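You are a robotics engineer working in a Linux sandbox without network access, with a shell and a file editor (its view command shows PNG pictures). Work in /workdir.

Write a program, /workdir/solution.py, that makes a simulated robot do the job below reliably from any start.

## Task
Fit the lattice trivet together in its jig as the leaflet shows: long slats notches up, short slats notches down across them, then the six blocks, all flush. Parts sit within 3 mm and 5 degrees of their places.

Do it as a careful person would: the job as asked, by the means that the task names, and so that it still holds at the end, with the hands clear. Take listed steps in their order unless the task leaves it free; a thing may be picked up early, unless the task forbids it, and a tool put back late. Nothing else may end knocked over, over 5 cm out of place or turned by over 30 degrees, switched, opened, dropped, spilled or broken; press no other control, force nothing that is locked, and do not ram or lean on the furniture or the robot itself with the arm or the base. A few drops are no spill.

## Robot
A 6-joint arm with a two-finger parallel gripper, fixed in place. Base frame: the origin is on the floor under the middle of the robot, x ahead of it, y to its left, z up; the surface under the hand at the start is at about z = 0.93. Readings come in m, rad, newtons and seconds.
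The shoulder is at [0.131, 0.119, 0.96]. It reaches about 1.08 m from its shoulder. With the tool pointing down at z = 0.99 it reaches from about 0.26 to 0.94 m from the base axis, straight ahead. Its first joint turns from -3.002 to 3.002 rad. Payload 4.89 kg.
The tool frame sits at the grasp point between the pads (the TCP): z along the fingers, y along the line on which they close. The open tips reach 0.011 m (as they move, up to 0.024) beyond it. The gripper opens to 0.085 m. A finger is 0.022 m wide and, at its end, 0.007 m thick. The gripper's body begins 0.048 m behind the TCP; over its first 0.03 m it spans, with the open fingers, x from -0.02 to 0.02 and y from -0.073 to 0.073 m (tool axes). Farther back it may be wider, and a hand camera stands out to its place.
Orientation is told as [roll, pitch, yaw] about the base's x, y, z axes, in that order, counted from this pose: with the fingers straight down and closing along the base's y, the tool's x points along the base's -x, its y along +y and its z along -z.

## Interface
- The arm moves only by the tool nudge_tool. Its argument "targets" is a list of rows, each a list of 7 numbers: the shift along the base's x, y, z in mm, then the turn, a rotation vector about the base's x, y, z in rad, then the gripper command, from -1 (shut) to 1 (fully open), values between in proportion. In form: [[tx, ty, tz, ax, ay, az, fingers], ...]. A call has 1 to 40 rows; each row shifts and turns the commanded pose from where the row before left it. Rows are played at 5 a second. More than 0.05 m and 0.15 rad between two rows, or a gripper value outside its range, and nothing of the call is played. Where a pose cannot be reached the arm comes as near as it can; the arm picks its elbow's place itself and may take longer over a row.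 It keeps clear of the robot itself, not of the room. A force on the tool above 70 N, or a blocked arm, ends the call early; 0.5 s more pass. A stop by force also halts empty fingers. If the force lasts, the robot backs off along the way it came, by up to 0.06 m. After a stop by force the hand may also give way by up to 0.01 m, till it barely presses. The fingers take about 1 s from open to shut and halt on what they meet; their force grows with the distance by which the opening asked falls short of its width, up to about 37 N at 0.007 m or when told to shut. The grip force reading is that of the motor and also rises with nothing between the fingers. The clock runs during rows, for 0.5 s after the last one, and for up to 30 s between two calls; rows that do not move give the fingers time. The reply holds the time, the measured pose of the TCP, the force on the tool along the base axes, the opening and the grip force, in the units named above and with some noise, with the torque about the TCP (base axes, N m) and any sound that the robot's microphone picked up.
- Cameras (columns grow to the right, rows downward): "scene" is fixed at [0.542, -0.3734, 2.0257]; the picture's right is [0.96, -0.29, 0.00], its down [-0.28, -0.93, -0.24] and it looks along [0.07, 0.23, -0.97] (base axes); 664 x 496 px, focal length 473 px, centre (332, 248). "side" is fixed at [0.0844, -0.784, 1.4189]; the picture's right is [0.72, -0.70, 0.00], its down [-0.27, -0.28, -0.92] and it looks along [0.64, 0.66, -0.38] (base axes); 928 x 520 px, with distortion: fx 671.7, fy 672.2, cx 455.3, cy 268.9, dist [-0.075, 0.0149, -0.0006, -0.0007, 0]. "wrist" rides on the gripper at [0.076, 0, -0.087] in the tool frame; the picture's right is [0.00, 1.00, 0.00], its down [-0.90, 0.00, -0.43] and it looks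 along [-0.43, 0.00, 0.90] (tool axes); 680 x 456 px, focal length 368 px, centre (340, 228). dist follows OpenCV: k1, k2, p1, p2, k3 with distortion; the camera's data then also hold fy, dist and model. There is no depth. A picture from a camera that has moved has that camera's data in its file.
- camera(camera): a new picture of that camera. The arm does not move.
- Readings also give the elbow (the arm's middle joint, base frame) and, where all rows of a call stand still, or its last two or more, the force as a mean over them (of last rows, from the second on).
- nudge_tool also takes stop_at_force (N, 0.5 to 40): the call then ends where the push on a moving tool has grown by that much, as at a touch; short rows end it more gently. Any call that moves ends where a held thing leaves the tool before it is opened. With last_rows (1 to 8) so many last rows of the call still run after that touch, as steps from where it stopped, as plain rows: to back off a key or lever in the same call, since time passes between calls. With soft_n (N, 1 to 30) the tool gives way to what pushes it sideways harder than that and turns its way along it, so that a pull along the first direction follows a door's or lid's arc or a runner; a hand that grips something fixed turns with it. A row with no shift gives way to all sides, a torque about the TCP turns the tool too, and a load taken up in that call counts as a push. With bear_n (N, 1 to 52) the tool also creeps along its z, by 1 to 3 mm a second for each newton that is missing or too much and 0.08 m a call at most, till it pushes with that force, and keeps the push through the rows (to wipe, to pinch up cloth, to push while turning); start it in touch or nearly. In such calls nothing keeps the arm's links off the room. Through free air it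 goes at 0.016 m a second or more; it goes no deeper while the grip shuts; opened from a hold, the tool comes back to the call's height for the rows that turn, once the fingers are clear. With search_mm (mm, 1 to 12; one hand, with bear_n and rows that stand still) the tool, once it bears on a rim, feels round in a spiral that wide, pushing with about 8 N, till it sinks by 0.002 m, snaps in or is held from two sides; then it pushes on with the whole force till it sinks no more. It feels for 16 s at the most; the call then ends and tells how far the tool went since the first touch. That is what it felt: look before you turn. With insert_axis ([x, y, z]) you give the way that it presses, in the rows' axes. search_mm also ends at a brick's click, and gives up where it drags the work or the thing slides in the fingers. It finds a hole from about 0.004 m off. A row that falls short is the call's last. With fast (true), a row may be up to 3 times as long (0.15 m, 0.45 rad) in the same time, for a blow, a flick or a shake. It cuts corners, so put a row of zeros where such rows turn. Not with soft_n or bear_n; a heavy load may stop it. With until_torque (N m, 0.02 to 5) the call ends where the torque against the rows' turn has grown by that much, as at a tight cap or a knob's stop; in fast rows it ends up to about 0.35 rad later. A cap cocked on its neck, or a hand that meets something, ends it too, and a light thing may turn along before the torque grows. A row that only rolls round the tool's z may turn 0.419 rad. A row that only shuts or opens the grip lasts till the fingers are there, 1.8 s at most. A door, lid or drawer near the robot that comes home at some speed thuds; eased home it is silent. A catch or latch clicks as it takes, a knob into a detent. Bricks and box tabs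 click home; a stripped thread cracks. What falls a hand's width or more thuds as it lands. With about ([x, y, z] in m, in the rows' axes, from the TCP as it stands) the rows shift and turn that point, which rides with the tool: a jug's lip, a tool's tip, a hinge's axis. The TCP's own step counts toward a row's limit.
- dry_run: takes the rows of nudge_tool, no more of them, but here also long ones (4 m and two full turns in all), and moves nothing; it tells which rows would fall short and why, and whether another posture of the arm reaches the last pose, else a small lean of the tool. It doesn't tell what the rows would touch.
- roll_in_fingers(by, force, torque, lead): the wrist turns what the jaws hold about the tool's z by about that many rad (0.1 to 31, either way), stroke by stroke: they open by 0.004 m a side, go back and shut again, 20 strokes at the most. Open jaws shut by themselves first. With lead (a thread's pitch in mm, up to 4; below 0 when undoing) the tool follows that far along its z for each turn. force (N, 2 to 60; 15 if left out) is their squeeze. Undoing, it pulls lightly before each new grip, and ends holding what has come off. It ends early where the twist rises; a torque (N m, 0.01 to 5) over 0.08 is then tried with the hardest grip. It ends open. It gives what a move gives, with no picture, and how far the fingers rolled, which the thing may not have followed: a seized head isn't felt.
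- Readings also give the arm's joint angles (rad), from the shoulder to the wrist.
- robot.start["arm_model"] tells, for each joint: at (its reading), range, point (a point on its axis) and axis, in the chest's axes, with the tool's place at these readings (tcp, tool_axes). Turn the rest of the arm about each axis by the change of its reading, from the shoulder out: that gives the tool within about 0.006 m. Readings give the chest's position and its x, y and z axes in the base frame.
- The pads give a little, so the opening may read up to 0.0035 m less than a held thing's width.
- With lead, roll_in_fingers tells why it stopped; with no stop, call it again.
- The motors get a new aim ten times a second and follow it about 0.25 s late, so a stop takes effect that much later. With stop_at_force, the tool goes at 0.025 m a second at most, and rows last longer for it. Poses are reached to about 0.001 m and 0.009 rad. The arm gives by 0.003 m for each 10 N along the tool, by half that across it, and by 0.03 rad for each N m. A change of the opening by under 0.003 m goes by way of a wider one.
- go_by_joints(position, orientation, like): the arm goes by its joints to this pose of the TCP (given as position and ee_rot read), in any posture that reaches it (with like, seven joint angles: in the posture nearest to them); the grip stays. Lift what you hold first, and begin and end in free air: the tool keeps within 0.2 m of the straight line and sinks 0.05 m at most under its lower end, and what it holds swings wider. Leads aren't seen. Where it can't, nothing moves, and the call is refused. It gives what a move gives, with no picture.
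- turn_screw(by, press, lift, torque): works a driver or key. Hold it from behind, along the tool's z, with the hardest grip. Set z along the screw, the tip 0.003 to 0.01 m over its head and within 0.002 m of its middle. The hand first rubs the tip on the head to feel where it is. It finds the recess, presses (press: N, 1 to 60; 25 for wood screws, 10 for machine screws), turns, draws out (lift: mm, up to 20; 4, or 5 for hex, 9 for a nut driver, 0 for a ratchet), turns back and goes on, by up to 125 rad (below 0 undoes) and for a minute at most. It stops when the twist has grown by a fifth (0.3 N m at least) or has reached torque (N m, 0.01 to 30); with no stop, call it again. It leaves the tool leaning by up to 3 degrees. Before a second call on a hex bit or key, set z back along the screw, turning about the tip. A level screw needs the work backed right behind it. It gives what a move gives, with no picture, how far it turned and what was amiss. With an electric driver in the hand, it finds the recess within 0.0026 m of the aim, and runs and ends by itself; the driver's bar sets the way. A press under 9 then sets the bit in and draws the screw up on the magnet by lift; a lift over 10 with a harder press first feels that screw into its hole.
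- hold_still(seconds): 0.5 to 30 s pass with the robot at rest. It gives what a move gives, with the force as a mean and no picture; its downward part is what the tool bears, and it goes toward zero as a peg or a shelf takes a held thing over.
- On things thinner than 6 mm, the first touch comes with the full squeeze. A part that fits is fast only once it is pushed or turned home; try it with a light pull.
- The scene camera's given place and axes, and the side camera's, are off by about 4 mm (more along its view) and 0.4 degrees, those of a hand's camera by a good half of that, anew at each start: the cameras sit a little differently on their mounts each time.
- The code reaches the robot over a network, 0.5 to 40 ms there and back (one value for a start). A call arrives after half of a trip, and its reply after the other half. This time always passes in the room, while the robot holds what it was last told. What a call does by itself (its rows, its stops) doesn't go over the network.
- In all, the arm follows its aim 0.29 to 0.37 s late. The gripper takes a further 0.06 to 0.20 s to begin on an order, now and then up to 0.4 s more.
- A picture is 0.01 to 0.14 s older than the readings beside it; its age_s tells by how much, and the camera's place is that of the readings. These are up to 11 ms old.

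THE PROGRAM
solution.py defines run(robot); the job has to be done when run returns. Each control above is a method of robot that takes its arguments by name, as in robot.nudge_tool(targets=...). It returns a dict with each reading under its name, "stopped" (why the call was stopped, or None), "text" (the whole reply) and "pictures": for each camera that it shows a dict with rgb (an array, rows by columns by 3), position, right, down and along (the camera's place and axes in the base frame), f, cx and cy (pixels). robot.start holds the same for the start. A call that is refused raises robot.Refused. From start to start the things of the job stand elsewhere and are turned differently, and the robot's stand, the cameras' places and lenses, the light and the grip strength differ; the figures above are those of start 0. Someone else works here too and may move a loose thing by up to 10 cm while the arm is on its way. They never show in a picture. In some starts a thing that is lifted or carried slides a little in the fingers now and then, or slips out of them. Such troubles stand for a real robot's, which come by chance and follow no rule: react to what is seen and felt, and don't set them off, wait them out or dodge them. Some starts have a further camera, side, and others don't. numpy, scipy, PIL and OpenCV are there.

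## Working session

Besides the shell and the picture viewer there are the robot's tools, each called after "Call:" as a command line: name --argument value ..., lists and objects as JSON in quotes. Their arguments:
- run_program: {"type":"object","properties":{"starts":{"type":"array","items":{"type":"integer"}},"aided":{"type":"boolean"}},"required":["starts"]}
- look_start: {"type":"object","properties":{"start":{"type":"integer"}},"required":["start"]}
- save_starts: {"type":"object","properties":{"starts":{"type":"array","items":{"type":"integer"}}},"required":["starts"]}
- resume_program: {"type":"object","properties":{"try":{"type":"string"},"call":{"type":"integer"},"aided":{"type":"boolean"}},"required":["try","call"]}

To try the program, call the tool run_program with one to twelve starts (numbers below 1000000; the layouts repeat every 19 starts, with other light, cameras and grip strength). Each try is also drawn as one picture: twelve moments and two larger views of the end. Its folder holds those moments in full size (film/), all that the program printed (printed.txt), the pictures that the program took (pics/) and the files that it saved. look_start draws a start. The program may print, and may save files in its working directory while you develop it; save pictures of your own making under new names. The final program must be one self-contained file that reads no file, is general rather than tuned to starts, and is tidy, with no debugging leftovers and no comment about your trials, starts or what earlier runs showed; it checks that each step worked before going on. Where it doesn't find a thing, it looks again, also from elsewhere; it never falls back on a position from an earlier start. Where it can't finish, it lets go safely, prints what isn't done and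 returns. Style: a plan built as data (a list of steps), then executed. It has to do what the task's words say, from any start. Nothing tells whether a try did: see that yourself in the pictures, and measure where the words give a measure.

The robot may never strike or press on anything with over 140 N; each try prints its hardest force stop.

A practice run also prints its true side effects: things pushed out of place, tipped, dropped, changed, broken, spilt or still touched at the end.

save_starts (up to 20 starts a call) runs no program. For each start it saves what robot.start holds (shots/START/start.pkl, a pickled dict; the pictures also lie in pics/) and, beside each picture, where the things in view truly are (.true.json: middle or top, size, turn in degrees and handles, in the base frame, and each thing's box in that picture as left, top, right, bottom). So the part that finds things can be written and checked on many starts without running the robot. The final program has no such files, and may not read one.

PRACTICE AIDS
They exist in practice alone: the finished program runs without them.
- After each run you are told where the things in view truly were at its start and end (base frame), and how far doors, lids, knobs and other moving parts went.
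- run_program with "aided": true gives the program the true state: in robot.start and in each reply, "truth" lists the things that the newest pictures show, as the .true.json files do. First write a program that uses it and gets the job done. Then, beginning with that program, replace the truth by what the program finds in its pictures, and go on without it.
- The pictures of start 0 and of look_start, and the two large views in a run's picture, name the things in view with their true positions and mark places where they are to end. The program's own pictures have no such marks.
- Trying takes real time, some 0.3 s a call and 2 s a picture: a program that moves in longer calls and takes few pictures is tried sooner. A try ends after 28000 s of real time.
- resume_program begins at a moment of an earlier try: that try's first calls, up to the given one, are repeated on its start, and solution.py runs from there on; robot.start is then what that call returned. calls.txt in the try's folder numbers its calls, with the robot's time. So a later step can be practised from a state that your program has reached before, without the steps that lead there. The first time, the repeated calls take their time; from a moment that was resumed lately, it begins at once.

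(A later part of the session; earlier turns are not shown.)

```bash
cd /workdir && grep -n -A8 "walnut block at (-20, 0): dropped" runs/016_start13/dev.txt | cut -c1-200; grep -n -m3 -B1 -A3 "== walnut block at (20, 0)" runs/016_start13/dev.txt | cut -c1-200; echo; grep -n -B4 -A8 "no way to take" runs/016_start2/dev.txt | cut -c1-200 | head -30; grep -n -B6 -A3 "did not come up" runs/016_start2/dev.txt | cut -c1-200; echo; grep -n -B4 -A4 "not found" runs/016_start18/dev.txt | cut -c1-200
```

```text
232:!! walnut block at (-20, 0): dropped on purpose
233-  colour 27p [708.5  85.  974.6] up [-0.  0.  1.] 0.86
234-survey 351 jig 236j [754.   29.  964.6] up [-0.  0.  1.] 162.8 loose 1 seated 13 mount [ 1.9  -1.45 -9.26 -0.2  -0.02  0.05] on jig []
235-== walnut block at (-20, 0) t 2644 pic 351
236-  colour 27w [773.1  23.1 974.6] up [-0.  0.  1.] 0.01
237- seen 27w [521.4 -99.2 939.2] up [0. 0. 1.] moved [ 0.6 -0.1 -0.5]
238- take [521 -99 963] yaw -72 lean [0 0] w 27.0 45.0 grip [ 0.  0. 24.]
239-  held 355 0.78 [-1.06 -0.    1.2  -0.49] 26.9
240-  feel 4.0 ok [-0.42  0.22 22.4   0.01] -> [-0.39  0.13  8.2  -0.23  0.03  0.01]
241-  felt 0.1
242:== walnut block at (20, 0) t 2747 pic 358
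243-!! walnut block at (20, 0): the part was not found
244-  colour 27p [708.5  85.  974.6] up [-0.  0.  1.] 0.86
245-survey 376 jig 236j [754.   29.  964.6] up [-0.  0.  1.] 162.8 loose 0 seated 14 mount [ 1.9  -1.45 -9.26 -0.2  -0.02  0.05] on jig []
246:== walnut block at (20, 0) t 2803 pic 376
247-!! walnut block at (20, 0): the part was not found
248-  colour 27p [708.5  85.  974.6] up [-0.  0.  1.] 0.87
249-survey 394 jig 236j [754.   29.  964.6] up [-0.  0.  1.] 162.8 loose 0 seated 14 mount [ 1.9  -1.45 -9.26 -0.2  -0.02  0.05] on jig []
250:== walnut block at (20, 0) t 2890 pic 394
251-!! walnut block at (20, 0): the part was not found
252-  colour 27p [708.5  85.  974.6] up [-0.  0.  1.] 0.86
253-survey 412 jig 236j [754.   29.  964.6] up [-0.  0.  1.] 162.8 loose 0 seated 14 mount [ 1.9  -1.45 -9.26 -0.2  -0.02  0.05] on jig []

128-  feel 4.0 ok [ 0.7   0.1  22.17  0.32] -> [ 1.07 -0.64 13.07  0.09  0.06  0.21]
129-  feel 4.0 ok [ 0.53  0.03 12.97 -0.25] -> [-0.29 -1.25 -0.43 -0.48 -0.05 -0.07]
130-  felt -0.1
131-== maple short slat at (0, 0) t 1780 pic 203
132:!! maple short slat at (0, 0): no way to take the part was found
133-  colour 160w [681.  -48.8 974.9] up [-0.  0.  1.] 0.83
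134-survey 221 jig 236j [761.  -45.9 964.9] up [-0. -0.  1.] 2.03 loose 7 seated 8 mount [ 1.97 -2.45 -1.28 -0.23  0.18  0.09] on jig []
135-== maple short slat at (0, 0) t 1869 pic 221
136:!! maple short slat at (0, 0): no way to take the part was found
137-survey 239 jig 236j [761.  -45.9 964.9] up [-0. -0.  1.] 2.03 loose 7 seated 8 mount [ 1.97 -2.45 -1.28 -0.23  0.18  0.09] on jig []
138-== maple short slat at (0, 0) t 1939 pic 239
139- seen 160m [ 738.  -154.   974.4] up [ 0.3  -0.01  0.95] moved [-0.   0.3  0.5]
140- take [ 743 -159  998] yaw -40 lean [12 13] w 12.0 30.0 grip [ 0.  0. 24.]
141-  held 241 0.87 [-0.4  -0.15  0.79 -0.24] 12.1
142-  feel 4.0 ok [ 0.65  0.16 22.85  0.15] -> [ 1.36  0.53 12.05  0.09 -0.06  0.15]
143-  feel 4.0 STOP [-0.04 -0.04 12.25  0.14] -> [ 0.16 -0.15  7.65  0.04 -0.11  0.14] [-0.4, -0.5, -0.7] [0.0, 0.0, 0.02]
144-  feel 8.0 ok [ 0.16 -0.15  7.65  0.14] -> [-0.13  0.86 -0.45  0.04 -0.06  0.14]
87-!! maple short slat at (-40, 0): dropped on purpose
88-survey 160 jig 236j [761.  -45.9 964.9] up [-0. -0.  1.] 2.03 loose 9 seated 6 mount [ 1.97 -2.45 -1.28 -0.23  0.18  0.09] on jig []
89-== maple short slat at (-40, 0) t 1265 pic 160
90-  colour 160m [721.  -47.3 974.9] up [-0.  0.  1.] 0.11
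91- seen 160m [ 741.3 -153.7  974.7] up [ 0.3  -0.01  0.95] moved [0.  0.2 0.2]
92- take [ 747 -159  998] yaw -41 lean [12 13] w 12.0 30.0 grip [ 0.  0. 24.]
93:!! maple short slat at (-40, 0): the part did not come up with the fingers
94-  colour 160w [681.  -48.8 974.9] up [-0.  0.  1.] 0.84
95-survey 182 jig 236j [761.  -45.9 964.9] up [-0. -0.  1.] 2.03 loose 9 seated 6 mount [ 1.97 -2.45 -1.28 -0.23  0.18  0.09] on jig []
96-== maple short slat at (-40, 0) t 1370 pic 182

199-  colour 160w [880.  -99.9 975.2] up [ 0. -0.  1.] 0.8
200-survey 230 jig 236j [880.  -19.9 965.2] up [0. 0. 1.] 90.0 loose 6 seated 8 mount [-0.18  1.49  0.86 -0.13  0.12  0.12] on jig []
201-== maple short slat at (0, 0) t 2109 pic 230
202-  colour 160m [880.  -19.9 975.2] up [ 0. -0.  1.] 0.15
203:!! maple short slat at (0, 0): the part was not found
204-survey 250 jig 236j [880.  -19.9 965.2] up [0. 0. 1.] 90.0 loose 7 seated 8 mount [-0.18  1.49  0.86 -0.13  0.12  0.12] on jig ['160m [795.8 -73.  982.9] up [-0.41  0.06  0.91]']
205-== maple short slat at (0, 0) t 2201 pic 250
206-  colour 160m [880.  -19.9 975.2] up [ 0. -0.  1.] 0.15
207- seen 160m [796.3 -72.3 982.7] up [-0.41  0.    0.91] moved [ 0.5  0.7 -0.2]
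```

```bash
cd /workdir && ls && wc -l dev/p*.py && cat dev/build.sh && cat dev/p1_geometry.py dev/p2_arm.py
```

```text
__pycache__
dev
pics
runs
shots
solution.py
start0
truth_all.txt
view
  158 dev/p1_geometry.py
  149 dev/p2_arm.py
  261 dev/p3_fit.py
  156 dev/p4_find.py
  240 dev/p5_plan.py
  399 dev/p6_job.py
 1363 total
#!/bin/sh
cd /workdir; cat dev/p[0-9]*.py > solution.py
for x in "$@"; do cat dev/x_$x.py >> solution.py; done
python3 -m py_compile solution.py && wc -l solution.py
"""Fits the lattice trivet together in its jig.

Lengths are in mm and poses are 4x4 matrices in the base frame, unless said otherwise.
"""
from collections import Counter, namedtuple
from functools import cached_property, lru_cache
from itertools import chain, islice, product

import cv2
import numpy as np
from scipy.linalg import block_diag
from scipy.spatial.transform import Rotation

X, Y, Z = np.eye(3)
DOWN = np.diag([-1.0, 1.0, -1.0])       # the tool's axes with the fingers straight down
QUARTER = np.pi / 2


# ---------------------------------------------------------------- poses

def turn(vector):
    return cv2.Rodrigues(np.asarray(vector, float))[0]


def turn_of(matrix):
    return Rotation.from_matrix(matrix[:3, :3]).as_rotvec()


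def frame(place=(0, 0, 0), axes=np.eye(3)):
    pose = np.eye(4)
    pose[:3, :3], pose[:3, 3] = axes, place
    return pose


def inverse(pose):
    return frame(-pose[:3, 3] @ pose[:3, :3], pose[:3, :3].T)


def carry(pose, points):
    return points @ pose[:3, :3].T + pose[:3, 3]


def shifted(pose, by):
    return frame(pose[:3, 3] + by, pose[:3, :3])


def stepped(pose, step):
    """The pose shifted by step[:3] and turned about its own origin by step[3:]."""
    return frame(pose[:3, 3] + step[:3], turn(step[3:]) @ pose[:3, :3])


def step_between(start, goal):
    return np.r_[goal[:3, 3] - start[:3, 3], turn_of(goal[:3, :3] @ start[:3, :3].T)]


def unit(vectors):
    return vectors / np.maximum(np.linalg.norm(vectors, axis=-1, keepdims=True), 1e-9)


def heading(vector):
    return np.arctan2(vector[1], vector[0])


def angle_between(a, b):
    return np.arccos(np.clip(unit(a) @ unit(b), -1, 1))


# ---------------------------------------------------------------- shapes

def box_edges(box, bevel=lambda a, b: 0.0):
    """The edges of a box: both ends, the normals of the two faces, and the bevel's size."""
    edges = []
    for along, sides in product(range(3), product((0, 1), repeat=2)):
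        start, normals = np.array(box[0], float), []
        for axis, side in zip([k for k in range(3) if k != along], sides):
            start[axis] = box[side][axis]
            normals.append(np.eye(3)[axis] * (2 * side - 1))
        end = start.copy()
        end[along] = box[1][along]
        edges.append((start, end, *normals, bevel(*normals)))
    return edges


class Shape:
    """A rigid body made of boxes, with points strewn along its edges.

    The points fall into five groups: one for each direction of edge, and one for each end.
    """

    def __init__(self, boxes, edges, spacing):
        self.boxes = np.array(boxes, float)
        self.hull = np.array([self.boxes[:, 0].min(0), self.boxes[:, 1].max(0)])
        self.size = self.hull[1] - self.hull[0]
        self.corners = np.array(list(product(*self.hull.T)))
        rows = []
        for start, end, first, second, bevel in edges:
            length, way = np.linalg.norm(end - start), unit(end - start)
            count = max(2, round((length - 3) / spacing))
            for s in 1.5 + (length - 3) * (np.arange(count) + 0.5) / count:
                rows.append(np.r_[start + s * way, way, first, second, bevel])
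        self.points, self.ways, self.first, self.second, self.bevels = np.split(
            np.array(rows), [3, 6, 9, 12], axis=1)
        self.probes = np.vstack([self.points] + [list(product(*box.T)) for box in self.boxes])
        ends = np.isclose(self.points[:, :1], self.hull[:, 0])
        self.groups = np.where(ends.any(1), 3 + ends.argmax(1), abs(self.ways).argmax(1))


def slat_shape(length, notches, side):
    """A slat along x whose notches open upward (side 1) or downward (side -1)."""
    half, gap, flip = length / 2, 6.55, np.array([1, 1, side])
    outline = [(-half, -10, 0), (half, -10, 0), (half, 10, 0)]
    for x in reversed(notches):
        outline += [(x + gap, 10, 1), (x + gap, 0, 0), (x - gap, 0, 0), (x - gap, 10, 1)]
    outline.append((-half, 10, 0))
    points = [np.array([x, 0.0, z]) for x, z, _ in outline]
    normals = [np.cross(Y, unit(b - a)) for a, b in zip(points, points[1:] + points[:1])]
    edges = []
    for i, point in enumerate(points):
        a, b = point * flip, points[(i + 1) % len(points)] * flip
        edges += [(a + 6 * s * Y, b + 6 * s * Y, normals[i] * flip, s * Y, 0) for s in (-1, 1)]
        edges.append((a - 6 * Y, a + 6 * Y, normals[i - 1] * flip, normals[i] * flip, outline[i][2]))
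    cuts = [-half] + [x + s * gap for x in notches for s in (-1, 1)] + [half]
    boxes = [((-half, -6, -10), (half, 6, 0))]
    boxes += [((a, -6, 0), (b, 6, 10)) for a, b in zip(cuts[::2], cuts[1::2])]
    return Shape(np.sort(np.array(boxes) * flip, axis=1), edges, 2.5)


def jig_shape():
    """The jig, with the origin in the middle of its floor and the long slats' way along x."""
    boxes = [((-118, -98, -JIG_BASE), (118, 98, 0))]
    edges = box_edges(boxes[0], lambda a, b: 1.2)
    cuts = [-90] + [y + s * 6.7 for y in LONG_ROWS for s in (-1, 1)] + [90]
    for side in (-1, 1):
        rail = np.sort([(side * 101, -90, 0), (side * 114, 90, JIG_RAIL)], axis=0)
        boxes.append(rail)
        edges += box_edges(rail)
        for a, b in zip(cuts[::2], cuts[1::2]):
            tooth = np.sort([(side * 89.7, a, 0), (side * 101, b, JIG_RAIL)], axis=0)
            boxes.append(tooth)
            edges += [e for e in box_edges(tooth, lambda m, n: 1.3 * (m[1] != 0 and n[2] > 0))
                      if e[2][0] != side]
    return Shape(boxes, edges, 3.0)


def plain_shape(size, bevel, spacing):
    box = np.outer([-0.5, 0.5], size)
    return Shape([box], box_edges(box, lambda a, b: bevel), spacing)


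LONG_ROWS, SHORT_ROWS = (-60, -20, 20, 60), (-80, -40, 0, 40, 80)
JIG_BASE, JIG_RAIL, PART_HEIGHT, MAT_HEIGHT = 24.2, 7.6, 20.0, 11.0
LONG = slat_shape(200, SHORT_ROWS, 1)
SHORT = slat_shape(160, LONG_ROWS, -1)
BLOCK = plain_shape((27, 27, PART_HEIGHT), 0.9, 2.0)
JIG = jig_shape()
MAT = plain_shape((340, 740, MAT_HEIGHT), 0.0, 12.0)
MAT_FIELD = plain_shape((331, 731, 0.2), 0.0, 12.0)       # the mat's top within its light rim
TABLE = plain_shape((2000, 2000, 40), 0.0, 1000.0)


# ---------------------------------------------------------------- the arm

class Trouble(Exception):
    """A step did not go as it should; the text says what was seen or felt."""


def tool_pose(place, yaw=0.0, lean=(0.0, 0.0)):
    """The tool turned by yaw about the vertical, then leant about the base's x and y."""
    return frame(place, turn([*lean, 0.0]) @ turn(yaw * Z) @ DOWN)


def yaw_and_lean(pose):
    axis = np.cross(-Z, pose[:3, 2])
    lean = unit(axis) * angle_between(-Z, pose[:3, 2])
    return heading(turn(-lean) @ -pose[:3, 0]), lean[:2]


def tip_depth(opening):
    """How far the fingertips reach beyond the TCP; they swing forward as they close."""
    return np.sqrt(57.0 ** 2 - (opening / 2 - 5.5) ** 2) - 32.6


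def finger_boxes(opening):
    """Boxes round both pads, their backs and their links, in the tool's frame."""
    y, z = opening / 2, tip_depth(opening)
    boxes = np.array([((-11, y, z - 38), (11, y + 7, z)),
                      ((-7, y + 7, z - 45), (7, y + 13, z - 7)),
                      ((-14, y + 2, z - 66), (14, y + 18, z - 41)),
                      ((-13, y + 18, z - 66), (13, y + 38, z - 46)),
                      ((-20, 0.7 * y, -78), (20, 75, z - 62))])
    return np.concatenate([boxes, np.sort(boxes * [1, -1, 1], axis=1)])


@lru_cache(maxsize=None)
def hand_shape(opening):
    """The fingers, the gripper's body and the camera."""
    boxes = [*finger_boxes(opening), ((-45, -45, -170), (45, 45, -62)), ((45, -30, -125), (100, 30, -76))]
    return Shape(boxes, [edge for box in boxes for edge in box_edges(box)], 5.0)


class Arm:
    """Moves the hand along straight lines and keeps track of the commanded pose."""

    def __init__(self, robot):
        self.robot, self.reply = robot, robot.start
        self.aim, self.fingers = self.pose, 1.0
        model = robot.start["arm_model"]
        points = 1000 * (np.array(model["point"]) + robot.start["chest position"])
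        axes = np.array(model["axis"])
        self.shoulder = points[0]
        self.span = sum(np.linalg.norm(np.cross(points[b] - points[a], axes[1]))
                        for a, b in ((1, 3), (3, 4)))
        self.sideways = (points[5] - points[0]) @ axes[1]
        self.wrist_link = abs((points[6] - points[5]) @ axes[5])
        self.hand_length = (self.pose[:3, 3] - points[5]) @ self.pose[:3, 2]

    @property
    def pose(self):
        axes = Rotation.from_euler("xyz", self.reply["ee_rot"]).as_matrix() @ DOWN
        return frame(1000 * np.array(self.reply["position"]), axes)

    @property
    def opening(self):
        return 1000 * self.reply["opening"]

    def wrist(self, pose):
        """The middles of the three wrist joints, from the hand back, and the last one's angle."""
        last = pose[:3, 3] - self.hand_length * pose[:3, 2]
        out = last - self.shoulder
        swing = heading(out) - np.arcsin(min(1.0, self.sideways / np.hypot(*out[:2])))
        across = np.array([-np.sin(swing), np.cos(swing), 0.0])
        link = unit(np.cross(pose[:3, 2], across))
        middle = last - self.wrist_link * link
        twist = np.arctan2(link @ pose[:3, 1], -link @ pose[:3, 0])
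        return np.array([last, middle, middle - self.sideways * across]), twist

    def spare_reach(self, pose):
        return self.span - 4.0 - np.linalg.norm(self.wrist(pose)[0][2] - self.shoulder)

    def leant(self, pose, pivot=None, axis=None):
        """The pose leant outward about the pivot, just as far as the arm needs to reach it."""
        pivot = pose[:3, 3] if pivot is None else pivot
        outward = unit(np.cross(pose[:3, 3] - self.shoulder, Z))
        axis = outward if axis is None or abs(axis @ outward) < 0.5 else axis * np.sign(axis @ outward)
        for angle in np.arange(0.0, 0.8, 0.005):
            result = frame(pivot, turn(angle * axis)) @ shifted(pose, -pivot)
            if self.spare_reach(result) >= 0:
                break
        return result

    def line(self, start, goal, step):
        """Poses from start to goal, at most step apart; the yaw never takes the way round the back."""
        a, b = (np.r_[p[:3, 3], np.hstack(yaw_and_lean(p))] for p in (start, goal))
        swing = abs(b[3] - a[3]) + np.linalg.norm(b[4:] - a[4:])
        count = int(max(np.linalg.norm(b[:3] - a[:3]) / step, swing / min(0.12, step / 60))) + 1
        states = [a + (b - a) * k / count for k in range(1, count + 1)]
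        return [self.leant(tool_pose(s[:3], s[3], s[4:])) for s in states]

    def play(self, poses, **options):
        """Plays one row for each pose. Returns why the call was stopped, or None."""
        rows = []
        for pose in poses:
            step = step_between(self.aim, pose)
            pieces = int(max(np.linalg.norm(step[:3]) / 48, np.linalg.norm(step[3:]) / 0.145)) + 1
            rows += [[*map(float, step / pieces), self.fingers]] * pieces
            self.aim = pose
        for first in range(0, len(rows), 40):
            try:
                self.reply = self.robot.nudge_tool(targets=rows[first:first + 40], **options)
            except self.robot.Refused as refusal:
                self.aim = self.pose
                raise Trouble(f"a move was refused: {refusal}")
            if self.reply["stopped"]:
                self.aim = self.pose
                return self.reply["stopped"]
        return None

    @staticmethod
    def check(stopped):
        if stopped:
            raise Trouble("the arm was stopped on its way: " + stopped)

    def go(self, *goals, step=35.0, **options):
        """Goes through the goals in free air and comes to rest at the last."""
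        poses = [self.aim]
        for goal in goals:
            poses += self.line(poses[-1], goal, step)
        self.check(self.play(poses[1:] + poses[-1:] * 2, **options))

    def settle(self, goal, lever=15.0):
        """Goes warily to a goal close by and corrects what the readings show to be left."""
        self.go(goal, step=3.0, stop_at_force=10.0)
        for _ in range(5):
            error = step_between(self.pose, goal)
            if np.hypot(*error[:2]) < 0.55 and abs(error[2]) < 1.2 and abs(error[5]) * lever < 0.45:
                break
            self.check(self.play([stepped(self.aim, 0.7 * error)] * 4))

    def feel(self, shift, force, step=1.2):
        """Moves slowly by the shift, or until it meets that force. Returns whether it met it."""
        count = int(np.linalg.norm(shift) / step) + 1
        poses = [shifted(self.aim, shift * min(k / count, 1)) for k in range(1, count + 3)]
        return self.play(poses, stop_at_force=force) is not None

    def set_opening(self, width):
        self.fingers = float(np.clip(width / 42.5 - 1, -1, 1))
        self.play([self.aim] * 3)
```

```bash
cd /workdir && cat dev/p3_fit.py dev/p4_find.py
```

```text
# ---------------------------------------------------------------- fitting shapes to pictures

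# Colours as (log R/G, log G/B), counted from the mat's colour, and their common spread.
TINTS = {"mat": (0.0, 0.0), "table": (0.19, 0.065), "maple": (0.20, 0.20), "walnut": (0.345, 0.15),
         "padauk": (0.83, 0.28), "jig": (0.305, 0.28)}
TINT_SPREAD = np.array([[0.62, 0.78], [-0.78, 0.62]]) / [[0.045], [0.025]]


def tint_of(rgb):
    return -np.diff(np.log(rgb + 6.0), axis=-1)


class Body:
    """A shape of one wood at a pose."""

    def __init__(self, shape, wood, pose):
        self.shape, self.wood, self.pose = shape, wood, pose

    def at(self, pose):
        return Body(self.shape, self.wood, pose)

    @property
    def place(self):
        return self.pose[:3, 3]

    @property
    def corners(self):
        return carry(self.pose, self.shape.corners)


def gap(body, others, far):
    """The distance from the body to the nearest of the others, up to far; below 0 where they overlap."""
    for pair in ((body, other) for other in others):
        for one, other in (pair, pair[::-1]):
            points = carry(inverse(other.pose) @ one.pose, one.shape.probes)
            low, high = other.shape.hull + max(far, 0) * np.array([[-1], [1]])
            points = points[((points > low) & (points < high)).all(1), None]
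            out = np.maximum(other.shape.boxes[:, 0] - points, points - other.shape.boxes[:, 1])
            far = (np.linalg.norm(out.clip(0), axis=2) + out.max(2).clip(max=0)).min(initial=far)
    return far


def clear(body, obstacles, margin):
    return all(gap(body, [other], margin) >= margin for other in obstacles)


class Lens:
    """The wrist camera: where it sits on the tool, how it projects, how it sees the mat's colour."""

    def __init__(self, picture, tool):
        axes = np.array([picture["right"], picture["down"], picture["along"]]).T
        camera = frame(1000 * np.array(picture["position"]), Rotation.from_matrix(axes).as_matrix())
        self.mount = self.given = inverse(tool) @ camera
        self.focal, self.centre = picture["f"], np.array([picture["cx"], picture["cy"]]) - 0.5
        self.mat_tint = np.zeros(2)


def sample(image, pixels):
    pixels = pixels.astype(np.float32)
    return cv2.remap(image, pixels[..., 0], pixels[..., 1], cv2.INTER_LINEAR,
                     borderMode=cv2.BORDER_REPLICATE)


class View:
    """A wrist picture with the tool's pose at that moment."""

    def __init__(self, lens, rgb, tool, opening):
        self.lens, self.tool = lens, tool
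        self.image = cv2.GaussianBlur(rgb.astype(np.float32), (0, 0), 0.7)
        self.free = np.zeros(rgb.shape[:2], np.uint8)
        self.free[3:-3, 3:-3] = 1
        self.blank(self.free, finger_boxes(opening), tool)

    @property
    def camera(self):
        return self.tool @ self.lens.mount

    @cached_property
    def woods(self):
        """For each material, how likely it is at each pixel."""
        tint = ((tint_of(self.image) - self.lens.mat_tint) @ TINT_SPREAD.T).astype(np.float32)
        means = (np.array(list(TINTS.values())) @ TINT_SPREAD.T).astype(np.float32)
        fits = np.tensordot(means, tint, (1, 2)) - (means ** 2).sum(1)[:, None, None] / 2
        odds = np.exp(fits - fits.max(0))
        return dict(zip(TINTS, odds / odds.sum(0)))

    def project(self, points):
        local = carry(inverse(self.camera), points)
        return local[..., :2] / np.maximum(local[..., 2:], 5.0) * self.lens.focal + self.lens.centre

    def blank(self, image, boxes, pose):
        """Clears the image where the boxes at that pose appear."""
        for box in boxes:
            corners = carry(pose, np.array(list(product(*(box + [[-0.7], [0.7]]).T))))
            cv2.fillConvexPoly(image, cv2.convexHull(self.project(corners).round().astype(np.int32)), 0)

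    def shows(self, pixels):
        column, row = np.clip(pixels + 0.5, 0, np.array(self.free.shape[::-1]) - 1).astype(int).T
        return self.free[row, column].T > 0


def hidden(points, eye, bodies, slack):
    """Which of the points are covered by one of the bodies, shrunk by the slack, seen from the eye."""
    covered = np.zeros(len(points), bool)
    for body in bodies:
        back = inverse(body.pose)
        start = carry(back, points)[:, None]
        ray = carry(back, eye) - start + 1e-9
        index = np.arange(len(points))
        for boxes in (body.shape.hull[None], body.shape.boxes):
            a = (boxes[:, 0] + slack - start[index]) / ray[index]
            b = (boxes[:, 1] - slack - start[index]) / ray[index]
            enter, leave = np.minimum(a, b).max(2), np.maximum(a, b).min(2)
            index = index[((leave > enter) & (leave > 0)).any(1)]
        covered[index] = True
    return covered


Edges = namedtuple("Edges", "points pixels normals outline groups")


def visible_edges(body, view, others=()):
    """The edge points that the view shows: in the body's frame, in the picture, and their normals."""
    shape, eye = body.shape, view.camera[:3, 3]
    toward = carry(inverse(body.pose), eye) - shape.points
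    first, second, bevel = ((toward * normal).sum(1, keepdims=True) > 0
                            for normal in (shape.first, shape.second, shape.first + shape.second))
    points = shape.points - shape.bevels * np.where(first == bevel, shape.first, shape.second)
    outline = (first != second)[:, 0]
    pixels = view.project(carry(body.pose, points))
    keep = np.flatnonzero((outline | (first & (shape.bevels == 0))[:, 0]) & view.shows(pixels))
    for bodies, slack in (([body], 0.05), (others, 0.8)):
        keep = keep[~hidden(carry(body.pose, shape.points[keep]), eye, bodies, slack)]
    along, outward = (view.project(carry(body.pose, points[keep] + way[keep])) - pixels[keep]
                      for way in (shape.ways, shape.first + shape.second))
    normals = unit(along[:, ::-1] * [1, -1])
    normals *= np.where((normals * outward).sum(1, keepdims=True) < 0, -1, 1)
    return Edges(points[keep], pixels[keep], normals, outline[keep], shape.groups[keep])


def profiles(image, edges, offsets):
    """The picture across each edge point, averaged a little along the edge."""
    line = edges.pixels[:, None] + offsets[:, None] * edges.normals[:, None]
    along = (edges.normals[:, ::-1] * [1, -1])[:, None]
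    return sum(sample(image, line + k * along) for k in (-1.5, 0, 1.5)) / 3


def edge_offsets(view, edges, reach, wood=None):
    """How far out (px) the picture's edge lies at each point, and how clear it is (0 to 1).

    With a wood it looks for the end of that wood's colour, else for any step in colour.
    """
    offsets = np.arange(-reach - 1.5, reach + 1.6, 0.5)
    if wood:
        values = profiles(view.woods[wood], edges, offsets)
        slope = (values[:, :-2] - values[:, 2:]) * edges.outline[:, None] / 0.12
    else:
        values = profiles(view.image, edges, offsets)
        slope = np.linalg.norm(values[:, 2:] - values[:, :-2], axis=2)
        slope /= 3.0 + 0.03 * values.mean((1, 2))[:, None]
    before, peak, after, offsets = slope[:, :-2], slope[:, 1:-1], slope[:, 2:], offsets[2:-2]
    height = np.where((peak >= before) & (peak > after), peak, 0)
    best = (np.minimum(height, 1 + 0.3 * height) * np.exp(-0.7 * (offsets / reach) ** 2)).argmax(1)
    before, peak, after, height = (a[np.arange(len(best)), best] for a in (before, peak, after, height))
    found = offsets[best] + 0.25 * (before - after) / np.minimum(before - 2 * peak + after, -1e-6)
    return np.where(height > 0, found, 0), np.clip(2 * height - 1, 0, 1)


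def edge_terms(body, view, others, reach, wood=None):
    """Offsets and weights of the edge points, and how they change with the body and the mount."""
    edges = visible_edges(body, view, others)
    if not len(edges.points):
        return np.zeros(0), np.zeros(0), np.zeros((0, 6)), np.zeros((0, 6))
    offsets, weights = edge_offsets(view, edges, reach, wood)
    camera, points = view.camera, carry(body.pose, edges.points)
    local = carry(inverse(camera), points)
    slope = np.c_[edges.normals, -(edges.normals * local[:, :2]).sum(1) / local[:, 2]]
    slope = slope * view.lens.focal / local[:, 2:] @ camera[:3, :3].T
    by_mount = [-v @ view.tool[:3, :3] for v in (slope, np.cross(points - camera[:3, 3], slope))]
    return offsets, weights, np.c_[slope, np.cross(points - body.place, slope)], np.hstack(by_mount)


def robust_step(slopes, offsets, weights, scale, prior, drift):
    """The step that best explains the offsets, outliers aside, under a Gaussian prior."""
    step = np.zeros(len(prior))
    for widening in (4, 2, 1, 1, 1):
        weight = weights / (1 + ((offsets - slopes @ step) / (widening * scale)) ** 2) ** 2
        weighted = slopes.T * weight / (2 * scale + 0.5) ** 2
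        step = np.linalg.solve(weighted @ slopes + prior, weighted @ offsets - prior @ drift)
    return step


def leeway(shift, spin, axes=np.eye(3)):
    """A prior on a pose, from its spreads (mm, rad) along and about the given axes."""
    both = np.kron(np.eye(2), axes)
    return both @ np.diag(np.r_[np.ones(3) * shift, np.ones(3) * spin] ** -2.0) @ both.T


def fit(body, views, prior, others=(), rough=(), fine=(3, 2, 1.5, 1.5)):
    """The body moved so that its edges lie on those in the views; rough rounds go by colour."""
    start = body.pose
    for reach, wood in [(r, body.wood) for r in rough] + [(r, None) for r in fine]:
        terms = [edge_terms(body, view, others, reach, wood)[:3] for view in views]
        offsets, weights, slopes = map(np.concatenate, zip(*terms))
        step = robust_step(slopes, offsets, weights, reach / 3, prior, step_between(start, body.pose))
        body = body.at(stepped(body.pose, step))
    return body


def agreement(body, views, others=()):
    """How well the views bear the body out (0 to 1), by its edges and by its colour within them.

    For a part each group of edges counts alike, and a poor one weighs most.
    """
    sums, counts = np.zeros(5), np.zeros(5)
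    for view in views:
        edges = visible_edges(body, view, others)
        if len(edges.points):
            offsets, clearness = edge_offsets(view, edges, 2.5)
            inside = profiles(view.woods[body.wood], edges, np.array([-3.0]))[:, 0]
            marks = clearness * np.exp(-0.5 * (offsets / 0.8) ** 2) * (0.2 + 0.8 * inside)
            sums += np.bincount(edges.groups, marks, 5)
            counts += np.bincount(edges.groups, minlength=5)
    overall = sums.sum() / (counts.sum() + 8)
    if body.shape is JIG:
        return overall
    return 1 / np.mean(1 / ((sums + 4 * overall) / (counts + 4) + 1e-3))


def top_colour(body, views, others):
    """The share of a part's top, as far as the views show it, that has the colour of its wood."""
    shape, shares = body.shape, [[1.0]]
    inward = shape.points - 3.5 * (shape.first + shape.second) * [1, 1, 0]
    points = carry(body.pose, inward[np.isclose(inward[:, 2], PART_HEIGHT / 2)])
    for view in views:
        pixels = view.project(points)
        shown = view.shows(pixels) & ~hidden(points, view.camera[:3, 3], others, 0.8)
        shares.append(sample(view.woods[body.wood], pixels[None])[0, shown])
    return np.concatenate(shares).mean()


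def calibrate(lens, bodies, views, reaches, grounds=()):
    """Fits the camera's mount together with the bodies, each of which is seen from many sides."""
    size = 6 * len(bodies) + 6
    spread = [leeway(4.0, 0.01)] + [leeway(10.0, 0.1)] * len(bodies)
    prior = block_diag(*spread)
    for reach in reaches:
        rows = []
        for (k, body), view in product(enumerate(bodies, 1), views):
            others = [other for other in (*bodies, *grounds) if other is not body]
            offsets, weights, by_body, by_mount = edge_terms(body, view, others, reach)
            slopes = np.zeros((len(offsets), size))
            slopes[:, :6], slopes[:, 6 * k:6 * k + 6] = by_mount, by_body
            rows.append((slopes, offsets, weights))
        drift = np.r_[step_between(lens.given, lens.mount), np.zeros(size - 6)]
        steps = robust_step(*map(np.concatenate, zip(*rows)), reach / 3, prior, drift).reshape(-1, 6)
        lens.mount = stepped(lens.mount, steps[0])
        for body, step in zip(bodies, steps[1:]):
            body.pose = stepped(body.pose, step)


# ---------------------------------------------------------------- finding things

SURE, LIKELY = 0.72, 0.45       # agreements: no need to try further; good enough to act on
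TABLE_GUESS = 930.0


def level_grid(centre, half, step):
    """A level square of points; rows go along the base's x and columns along its y."""
    ticks = np.arange(-half, half + step / 2, step)
    return centre + ticks[:, None, None] * X + ticks[None, :, None] * Y


def chart(views, woods, grid, known=()):
    """How much the grid's points look like one of the woods, by the views that face them best.

    Pixels that a known body of such a wood accounts for are left out.
    """
    total, weight = np.zeros(grid.shape[:2]), np.full(grid.shape[:2], 1e-4)
    for view in views:
        image, pixels = sum(view.woods[wood] for wood in woods), view.project(grid)
        for body in known:
            if body.wood in woods:
                view.blank(image, body.shape.boxes, body.pose)
        facing = unit(view.camera[:3, 3] - grid)[..., 2] ** 6 * view.shows(pixels)
        total += facing * sample(image, pixels)
        weight += facing
    return (total / weight).astype(np.float32)


def rectangles(image, grid, size, count, yaws, margin=10.0):
    """The places and yaws at which the chart looks most like a rectangle of that size."""
    step = grid[1, 0, 0] - grid[0, 0, 0]
    spots = level_grid(np.zeros(3), step * np.ceil((np.hypot(*size) / 2 + 3 * margin) / step), step)
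    marks = []
    for yaw in yaws:
        out = abs(spots @ turn(yaw * Z))[..., :2] - np.array(size) / 2
        ring = (out.max(2) > 0.7 * margin) & (out.max(2) < 1.7 * margin)
        ends = ring & (out[..., 1] < 0)
        kernel = sum(share * zone / zone.sum() for share, zone in
                     ((1.0, out.max(2) <= 0), (-0.6, ring), (-0.4, ends)))
        marks.append(cv2.filter2D(image, -1, kernel.astype(np.float32), borderType=cv2.BORDER_CONSTANT))
    best, which = np.max(marks, 0), np.argmax(marks, 0)
    found = []
    while len(found) < count and best.max() > 0.15:
        peak = np.unravel_index(best.argmax(), best.shape)
        pose = frame(grid[peak], turn(yaws[which[peak]] * Z))
        found.append(pose)
        best[(abs(carry(inverse(pose), grid)[..., :2]) < np.array(size) / 2 + margin).all(2)] = 0
    return found


def mat_in_scene(picture):
    """The mat's pose from the fixed camera, where it is the one greenish field on the table."""
    grid = level_grid(np.array([800.0, 0.0, TABLE_GUESS + MAT_HEIGHT / 2]), 850, 5.0)
    local = (grid - 1000 * np.array(picture["position"])) @ np.array(
        [picture["right"], picture["down"], picture["along"]]).T
    pixels = local[..., :2] / local[..., 2:] * picture["f"] + [picture["cx"], picture["cy"]]
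    inside = ((pixels > 0) & (pixels < picture["rgb"].shape[1::-1])).all(2)
    green = tint_of(sample(picture["rgb"].astype(np.float32), pixels)) @ [-0.75, 0.25]
    usual = np.median(green[inside & (abs(grid[..., 0] - 800) < 300)])
    image = (np.clip((green - usual) / 0.12, 0, 1) * inside).astype(np.float32)
    found = rectangles(image, grid, MAT.size[:2], 1, np.radians(np.arange(-12, 13, 2)), 25.0)
    return Body(MAT, "mat", found[0]) if found else None


def mat_tint(mat, views):
    """The mat's colour as the wrist camera sees it."""
    spots = carry(mat.pose, level_grid(np.zeros(3), 0.45, 0.02) * MAT.size)
    tints = np.concatenate([tint_of(sample(view.image, view.project(spots)))[view.shows(view.project(spots))]
                            for view in views])
    return np.median(tints[np.linalg.norm(tints - np.median(tints, 0), axis=1) < 0.08], 0)


def fit_mat(mat, views, others):
    top = frame(MAT_HEIGHT / 2 * Z)
    field = Body(MAT_FIELD, "mat", mat.pose @ top)
    field = fit(field, views, leeway(15.0, [0.001, 0.001, 0.05]), others, rough=(25, 20, 12, 6, 4))
    return mat.at(frame(field.place - top[:3, 3], turn(heading(field.pose[:3, 0]) * Z)))


def attitudes(shape):
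    """The ways in which a thing may lie, the likelier ones first."""
    if shape is JIG:
        return [[np.eye(3)]]
    if shape is BLOCK:
        yaws = [turn(a * Z) for a in np.radians(np.arange(0, 360, 30))]
        return [[yaw @ turn(tilt * X) @ spin for yaw in yaws[:count] for spin in yaws[:spins]]
                for tilt, count, spins in ((0, 3, 1), (QUARTER, 6, 1), (0.5, 12, 3), (1.0, 12, 3), (QUARTER, 6, 3))]
    rolls = [turn(k * QUARTER * X) for k in (0, 2, 1, 3)]
    return [rolls, [turn(pitch * Y) @ roll for pitch in (-0.16, 0.16) for roll in rolls],
            [turn(angle * X) @ roll for angle in (QUARTER / 3, -QUARTER / 3) for roll in rolls],
            [turn(pitch * Y) @ roll for pitch in (-0.4, 0.4) for roll in rolls]]


def merit(body, views, others):
    """The body's agreement with the views, marked down if it floats over the others or sinks into one."""
    unrest = abs(gap(body, others, 4.0)) if others else 0.0
    return agreement(body, views, others) * np.interp(unrest, (1.5, 4.0), (1.0, 0.7))


def best_fit(guesses, views, others, prior, keep=3):
    """Of several guesses at one thing, the merit and the body of that which fits the views best."""
    rough = [fit(guess, views, prior, others, rough=(14, 10, 7, 5), fine=(3,)) for guess in guesses]
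    rough.sort(key=lambda body: -merit(body, views, others))
    fine = [fit(body, views, prior, others, fine=(4, 3, 2, 1.5, 1.5)) for body in rough[:keep]]
    return max(((merit(body, views, others), body) for body in fine), key=lambda pair: pair[0])


def facing_views(views, body):
    """The nearest views that show the body's middle, and the nearest that show each of its ends."""
    chosen = []
    for share, count in ((0, 5), (-0.5, 2), (0.5, 2)):
        spot = carry(body.pose, share * body.shape.size * X)
        showing = [view for view in views if view.shows(view.project(spot[None]))[0]]
        chosen += sorted(showing, key=lambda view: np.linalg.norm(view.camera[:3, 3] - spot))[:count]
    return list(dict.fromkeys(chosen))


def identify(body, views, others):
    """Tries the body as it is, then all other ways in which it may lie about there, then near the best."""
    views, best = facing_views(views, body), (0.0, body)
    level = frame(body.place, turn(heading(body.pose[:3, 0]) * Z))
    groups = [[level @ frame(axes=axes) for axes in group] for group in attitudes(body.shape)]
    groups[0].append(body.pose)
    jolts = np.diag(np.r_[6.0, 6.0, 6.0, 10 / np.maximum(*(np.roll(body.shape.size, k) for k in (1, 2)))])
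    for poses in groups + [None] * 3:
        if not views or best[0] > SURE or poses is None and best[0] < 0.15:
            break
        poses = poses or [best[1].pose @ stepped(np.eye(4), jolt) for jolt in (*jolts, *-jolts)]
        trial = best_fit([body.at(pose) for pose in poses], views, others, leeway(10.0, 0.2))
        best = max(best, trial, key=lambda pair: pair[0])
    return best


def coincide(body, other):
    """Whether a good share of the body lies within the other."""
    inner = body.shape.points - 2 * (body.shape.first + body.shape.second)
    points, boxes = carry(inverse(other.pose) @ body.pose, inner)[:, None], other.shape.boxes
    return ((points > boxes[:, 0] - 1) & (points < boxes[:, 1] + 1)).all(2).any(1).mean() > 0.3


def search(shape, wood, count, views, grids, known, grounds, least=LIKELY):
    """Up to count things of one kind that lie about the grids and are none of the known ones."""
    found = []
    yaws = np.array([0.0, QUARTER]) if shape is BLOCK else np.radians(np.arange(0, 180, 4))
    for grid in grids:
        if len(found) < count:
            image = chart(views, list(TINTS)[2:] if shape is JIG else [wood], grid, known + found)
            for pose in rectangles(image, grid, shape.size[:2], count + 3, yaws):
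                if len(found) < count:
                    mark, body = identify(Body(shape, wood, pose), views, known + found + grounds)
                    if mark > least and not any(coincide(body, other) for other in known + found):
                        found.append(body)
    return found
```

```bash
cd /workdir && cat dev/p5_plan.py
```

```text
# ---------------------------------------------------------------- planning grips

Grip = namedtuple("Grip", "pose width")         # the tool in the part's frame; the width between the pads
Take = namedtuple("Take", "part grip tool opening")
PAD = np.array(list(product(range(-11, 12, 2), (0, -2, -4))))       # points on the end of a pad
TOOTH = 27.0                                    # the length of a slat's tooth, and of a block


def hand_at(tool, opening):
    return Body(hand_shape(round(opening)), None, tool)


def squared_up(axes, limit=np.pi):
    """The axes turned so that the steepest stands upright, if that takes less than the limit."""
    steepest = abs(axes[2]).argmax()
    up = axes[:, steepest] * np.sign(axes[2, steepest])
    angle = angle_between(up, Z)
    return turn(unit(np.cross(up, Z)) * angle) @ axes if angle < limit else axes


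def tidied(part):
    """The part with a tilt within the error of the fit taken out, and a block's top named so."""
    axes = part.pose[:3, :3]
    if part.shape is BLOCK:
        axes = squared_up(axes if axes[2, 2] > 0 else axes @ turn(np.pi * X), 0.12)
    return part.at(frame(part.place, squared_up(axes, 0.025)))


def grip_at(shape, tip, approach, closing):
    """The grip whose fingertips come along approach up to the point tip of the part."""
    width = TOOTH if abs(closing[0]) > 0.5 else abs(closing) @ shape.size
    axes = np.array([np.cross(closing, approach), closing, approach]).T
    return Grip(frame(tip - tip_depth(width) * approach, axes), width)


def seating_grips(shape):
    """The grips, each with its cost, with which a part can go straight into the jig."""
    closings = (Y, -Y, X, -X) if shape is BLOCK else (Y, -Y)
    spots = {LONG: (20, -20, 60, -60), SHORT: (0, 40, -40), BLOCK: (0,)}[shape]
    depths = (13, 10, 7) if shape is LONG else (10, 7)
    return [(0.5 * i + 0.6 * k, grip_at(shape, spot * np.cross(Z, closing) + (10 - depth) * Z, -Z, closing))
            for closing in closings for i, spot in enumerate(spots) for k, depth in enumerate(depths)]


def tooth_grips(shape):
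    """Grips on a tooth of a slat that lies on its side: a corner of each pad dips into a notch."""
    notches, side = (SHORT_ROWS, 1) if shape is LONG else (LONG_ROWS, -1)
    for closing, tooth, face, depth, angle in product((X, -X), np.add(notches[:-1], 20), (Y, -Y),
                                                      (6.5, 5.0, 3.6), (-QUARTER / 2, QUARTER / 2)):
        approach = turn(angle * X) @ -face
        corner = tooth * X + (6 - depth) * face + side * (depth + 2.7) * Z
        tip = corner + 11 * turn(angle * X) @ np.cross(X, face) * -np.sign(angle)
        yield 2.5 - depth / 4 + abs(tooth) / 200, grip_at(shape, tip, approach, closing)


@lru_cache(maxsize=None)
def shifting_grips(shape):
    """All grips, each with its cost, with which a part can be moved or turned over."""
    grips = [] if shape is BLOCK else list(tooth_grips(shape))
    end = shape.size[0] / 2 - 12
    spots = (0, 10, -10) if shape is BLOCK else (0, 20, -20, 40, -40, 60, -60, end, -end)
    for closing in np.vstack([np.eye(3), -np.eye(3)])[np.tile(shape.size, 2) < 40]:
        for angle, spot, depth in product(np.radians(np.arange(0, 360, 7.5)), spots, (4, 1, -0.5, -4, -8)):
            approach = turn(angle * closing) @ np.roll(closing, 1)
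            across = np.cross(closing, approach)
            tip = spot * (across if shape is BLOCK else X) + depth * approach
            if (shape.size / 2 - abs(tip + PAD @ [across, approach])).min(1).max() > 5.0:
                cost = abs(spot) / shape.size[0] + (4 - depth) / 12
                grips.append((cost, grip_at(shape, tip, approach, closing)))
    return grips


def aims_of(shape, axes):
    """The attitudes that bring a part nearer to a seating grip, the better group first.

    A slat that can't be turned upright at once is stood on end, to be taken from another side.
    """
    if shape is BLOCK:
        return [[np.eye(3), turn(np.pi * X)]]
    return [[np.eye(3)]] + [[turn(QUARTER * Y), turn(-QUARTER * Y)]] * bool(abs(axes[2, 0]) < 0.5)


def turnings(shape, axes, aims):
    """The cost, the aim and the grip for each way to take a part with those axes and set it down as aimed."""
    for aim, (cost, grip) in product(aims, shifting_grips(shape)):
        before, after = -axes[2] @ grip.pose[:3, 2], -aim[2] @ grip.pose[:3, 2]
        if min(before, after) > 0.54:
            height = aim[2] @ carry(grip.pose, tip_depth(grip.width) * Z)
            if height > abs(aim[2]) @ shape.size / 2 - 20:
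                yield cost + 2 * np.arccos(min(after, 1.0)) ** 2, aim, grip


def off_ground(shape, axes, grip):
    """Whether the hand clears the ground on which the part rests with those axes."""
    probes = carry(frame(axes=axes) @ grip.pose, hand_shape(round(grip.width)).probes)
    return probes[:, 2].min() > 2.0 - abs(axes[2]) @ shape.size / 2


def next_grips(shape, axes):
    """The grip, and its twin, that would follow once a part rests with those axes; none if it is upright."""
    groups = aims_of(shape, axes)
    if all(aim[2] @ axes[2] < 0.8 for aim in groups[0]):
        for aims in groups:
            for _, aim, grip in sorted(turnings(shape, axes, aims), key=lambda option: option[0]):
                if (off_ground(shape, axes, grip) and off_ground(shape, aim, grip)
                        and clear(hand_at(grip.pose, grip.width + 6), [Body(shape, None, np.eye(4))], 0.6)):
                    return [grip.pose, grip.pose @ frame(axes=turn(np.pi * Z))]
    return []


def symmetries(shape):
    return [frame(axes=turn(k * QUARTER * Z)) for k in range(0, 4, 1 if shape is BLOCK else 2)]


class Bench:
    """What lies where on the table, and how the hand can get at it."""

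    def __init__(self, arm):
        self.arm, self.mat, self.jig = arm, None, None
        self.loose, self.seated = [], {}

    @property
    def things(self):
        return [self.jig] * (self.jig is not None) + list(self.seated.values()) + self.loose

    @property
    def grounds(self):
        below = frame(-(MAT_HEIGHT + TABLE.size[2]) / 2 * Z)
        return [self.mat, Body(TABLE, "table", self.mat.pose @ below)]

    def besides(self, part):
        return [thing for thing in self.things if thing is not part]

    def around(self, part):
        return self.grounds + self.besides(part)

    def over_mat(self, points, margin):
        return (abs(carry(inverse(self.mat.pose), points)[..., :2]) < MAT.size[:2] / 2 - margin).all()

    def on_jig(self, points):
        return (abs(carry(inverse(self.jig.pose), points)[..., :2]) < JIG.size[:2] / 2).all(-1)

    def awkwardness(self, tool):
        """A cost for the tool's pose: least with the fingers down and the camera toward the robot."""
        return 2 * angle_between(tool[:3, 2], -Z) ** 2 + 0.25 * self.arm.wrist(tool)[1] ** 2

    def workable(self, tool):
        """Whether the arm gets there, with its wrist well off the table and, when leant, over the mat."""
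        joints, twist = self.arm.wrist(tool)
        over = joints - self.mat.place
        lean = angle_between(tool[:3, 2], -Z)
        inside = over[:, 0].max() < 150 and abs(over[0, 1]) < 340 and np.hypot(*joints[0, :2]) > 380
        return (self.arm.spare_reach(tool) >= 0 and abs(twist) < 2.6 and over[:, 2].min() > 110
                and abs(yaw_and_lean(tool)[0]) < 2.8 and (lean < 0.35 or inside and lean < 1.0))

    def take_with(self, part, grip, slack, margin):
        """How to take the part with this grip, or None. The tool may lean off it by the slack."""
        exact = part.pose @ grip.pose
        tool = self.arm.leant(exact, carry(exact, tip_depth(grip.width) * Z))
        if (angle_between(tool[:3, 2], exact[:3, 2]) > slack or not self.workable(tool)
                or not clear(hand_at(tool, grip.width), self.around(part), margin)):
            return None
        rooms = {opening: min(gap(hand_at(tool @ frame(-back * Z), opening), self.around(None), 6.0)
                              for back in (0, 12, 30))
                 for opening in grip.width + np.array([18, 12, 8, 6])}
        opening = max(rooms, key=rooms.get)
        return Take(part, grip, tool, opening) if rooms[opening] >= margin else None

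    def seating_take(self, parts, margin):
        """The easiest way to take one of the parts so that it can go straight into the jig."""
        options = [(cost + self.awkwardness(part.pose @ grip.pose), part, grip)
                   for part in parts if part.pose[2, 2] > 0.8 for cost, grip in seating_grips(part.shape)]
        options.sort(key=lambda option: option[0])
        return next(filter(None, (self.take_with(part, grip, 0.09, margin) for _, part, grip in options)), None)

    def free_spots(self, part):
        """Places on the mat and on the table before it, those with most room and in easy reach first."""
        spots = level_grid(self.mat.place - 100 * X, 300, 30.0).reshape(-1, 3)
        spots = spots[(abs(spots[:, 0] - self.mat.place[0] + 90) < 200)]
        near = np.vstack([carry(thing.pose, thing.shape.points[::5]) for thing in self.besides(part)])
        room = np.linalg.norm(spots[:, None, :2] - near[:, :2], axis=2).min(1)
        room[self.on_jig(spots)] = 0
        cost = (abs(np.hypot(*spots[:, :2].T) - 650) + np.linalg.norm(spots - part.place, axis=1) / 4
                - 3 * np.minimum(room, 110))
        return [spots[k] for k in cost.argsort() if room[k] > 45]

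    def resting_pose(self, take, held, axes):
        """A free place to set the held part down with those axes at some yaw and take it again, or None."""
        part, grip, others = take.part, inverse(held), self.besides(take.part)
        pairs = [(grip, following) for following in next_grips(part.shape, axes) or [grip]]
        for spot in self.free_spots(part)[:60]:
            options = product([frame(spot, turn(yaw * Z) @ axes) for yaw in np.radians(range(0, 360, 15))], pairs)
            for pose, pair in sorted(options, key=lambda o: sum(self.awkwardness(o[0] @ g) for g in o[1])):
                corners = part.at(pose).corners
                ground = self.grounds[0 if self.over_mat(corners, 12.0) else 1]
                body = part.at(shifted(pose, (ground.corners[:, 2].max() - corners[:, 2].min()) * Z))
                if (all(self.workable(body.pose @ g) for g in pair)
                        and corners[:, 0].min() > self.mat.place[0] - 370
                        and clear(body, others + [self.mat] * (ground is not self.mat), 25.0)
                        and all(clear(hand_at(body.pose @ g, take.opening), others + [self.mat], 1.5)
                                for g in pair)):
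                    return body.pose
        return None

    def shifting_take(self, part, margin):
        """How to take the part, and the axes to set it down with, so that it gets nearer to a seating grip.

        If it can't be turned where it lies, it only moves to a better place.
        """
        shape, axes = part.shape, part.pose[:3, :3]
        for aims, slack in [(aims, 0.05) for aims in aims_of(shape, axes)] + [([squared_up(axes)], 0.3)]:
            options = sorted(turnings(shape, axes, aims),
                             key=lambda option: option[0] + self.awkwardness(part.pose @ option[2].pose))
            takes = ((self.take_with(part, grip, slack, margin), aim)
                     for _, aim, grip in options if off_ground(shape, aim, grip))
            for take, aim in islice((pair for pair in takes if pair[0]), 4):
                if self.resting_pose(take, inverse(take.grip.pose), aim) is not None:
                    return take, aim
        return None

    def pinned(self, part):
        """Whether another loose part lies on it."""
        others = [other for other in self.loose if other is not part]
        return gap(part.at(shifted(part.pose, 6 * Z)), others, 0.0) < -3

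    def plan_take(self, wanted):
        """How to take one of the wanted parts, with the axes that it gets if it has to be set down again.

        If none of them can be taken, it is a neighbour that may be in the way.
        """
        neighbours = [part for part in self.loose if part not in wanted and not clear(part, wanted, 20.0)]
        for group in (wanted, neighbours):
            parts = [part for part in group if not self.pinned(part)]
            for plan in chain(((self.seating_take(parts, margin), None) for margin in (3.5, 1.8)),
                              (self.shifting_take(part, margin) for margin in (1.8, 0.6) for part in parts)):
                if plan and plan[0]:
                    return plan
        raise Trouble("no way to take the part was found" if wanted else "the part was not found")
```

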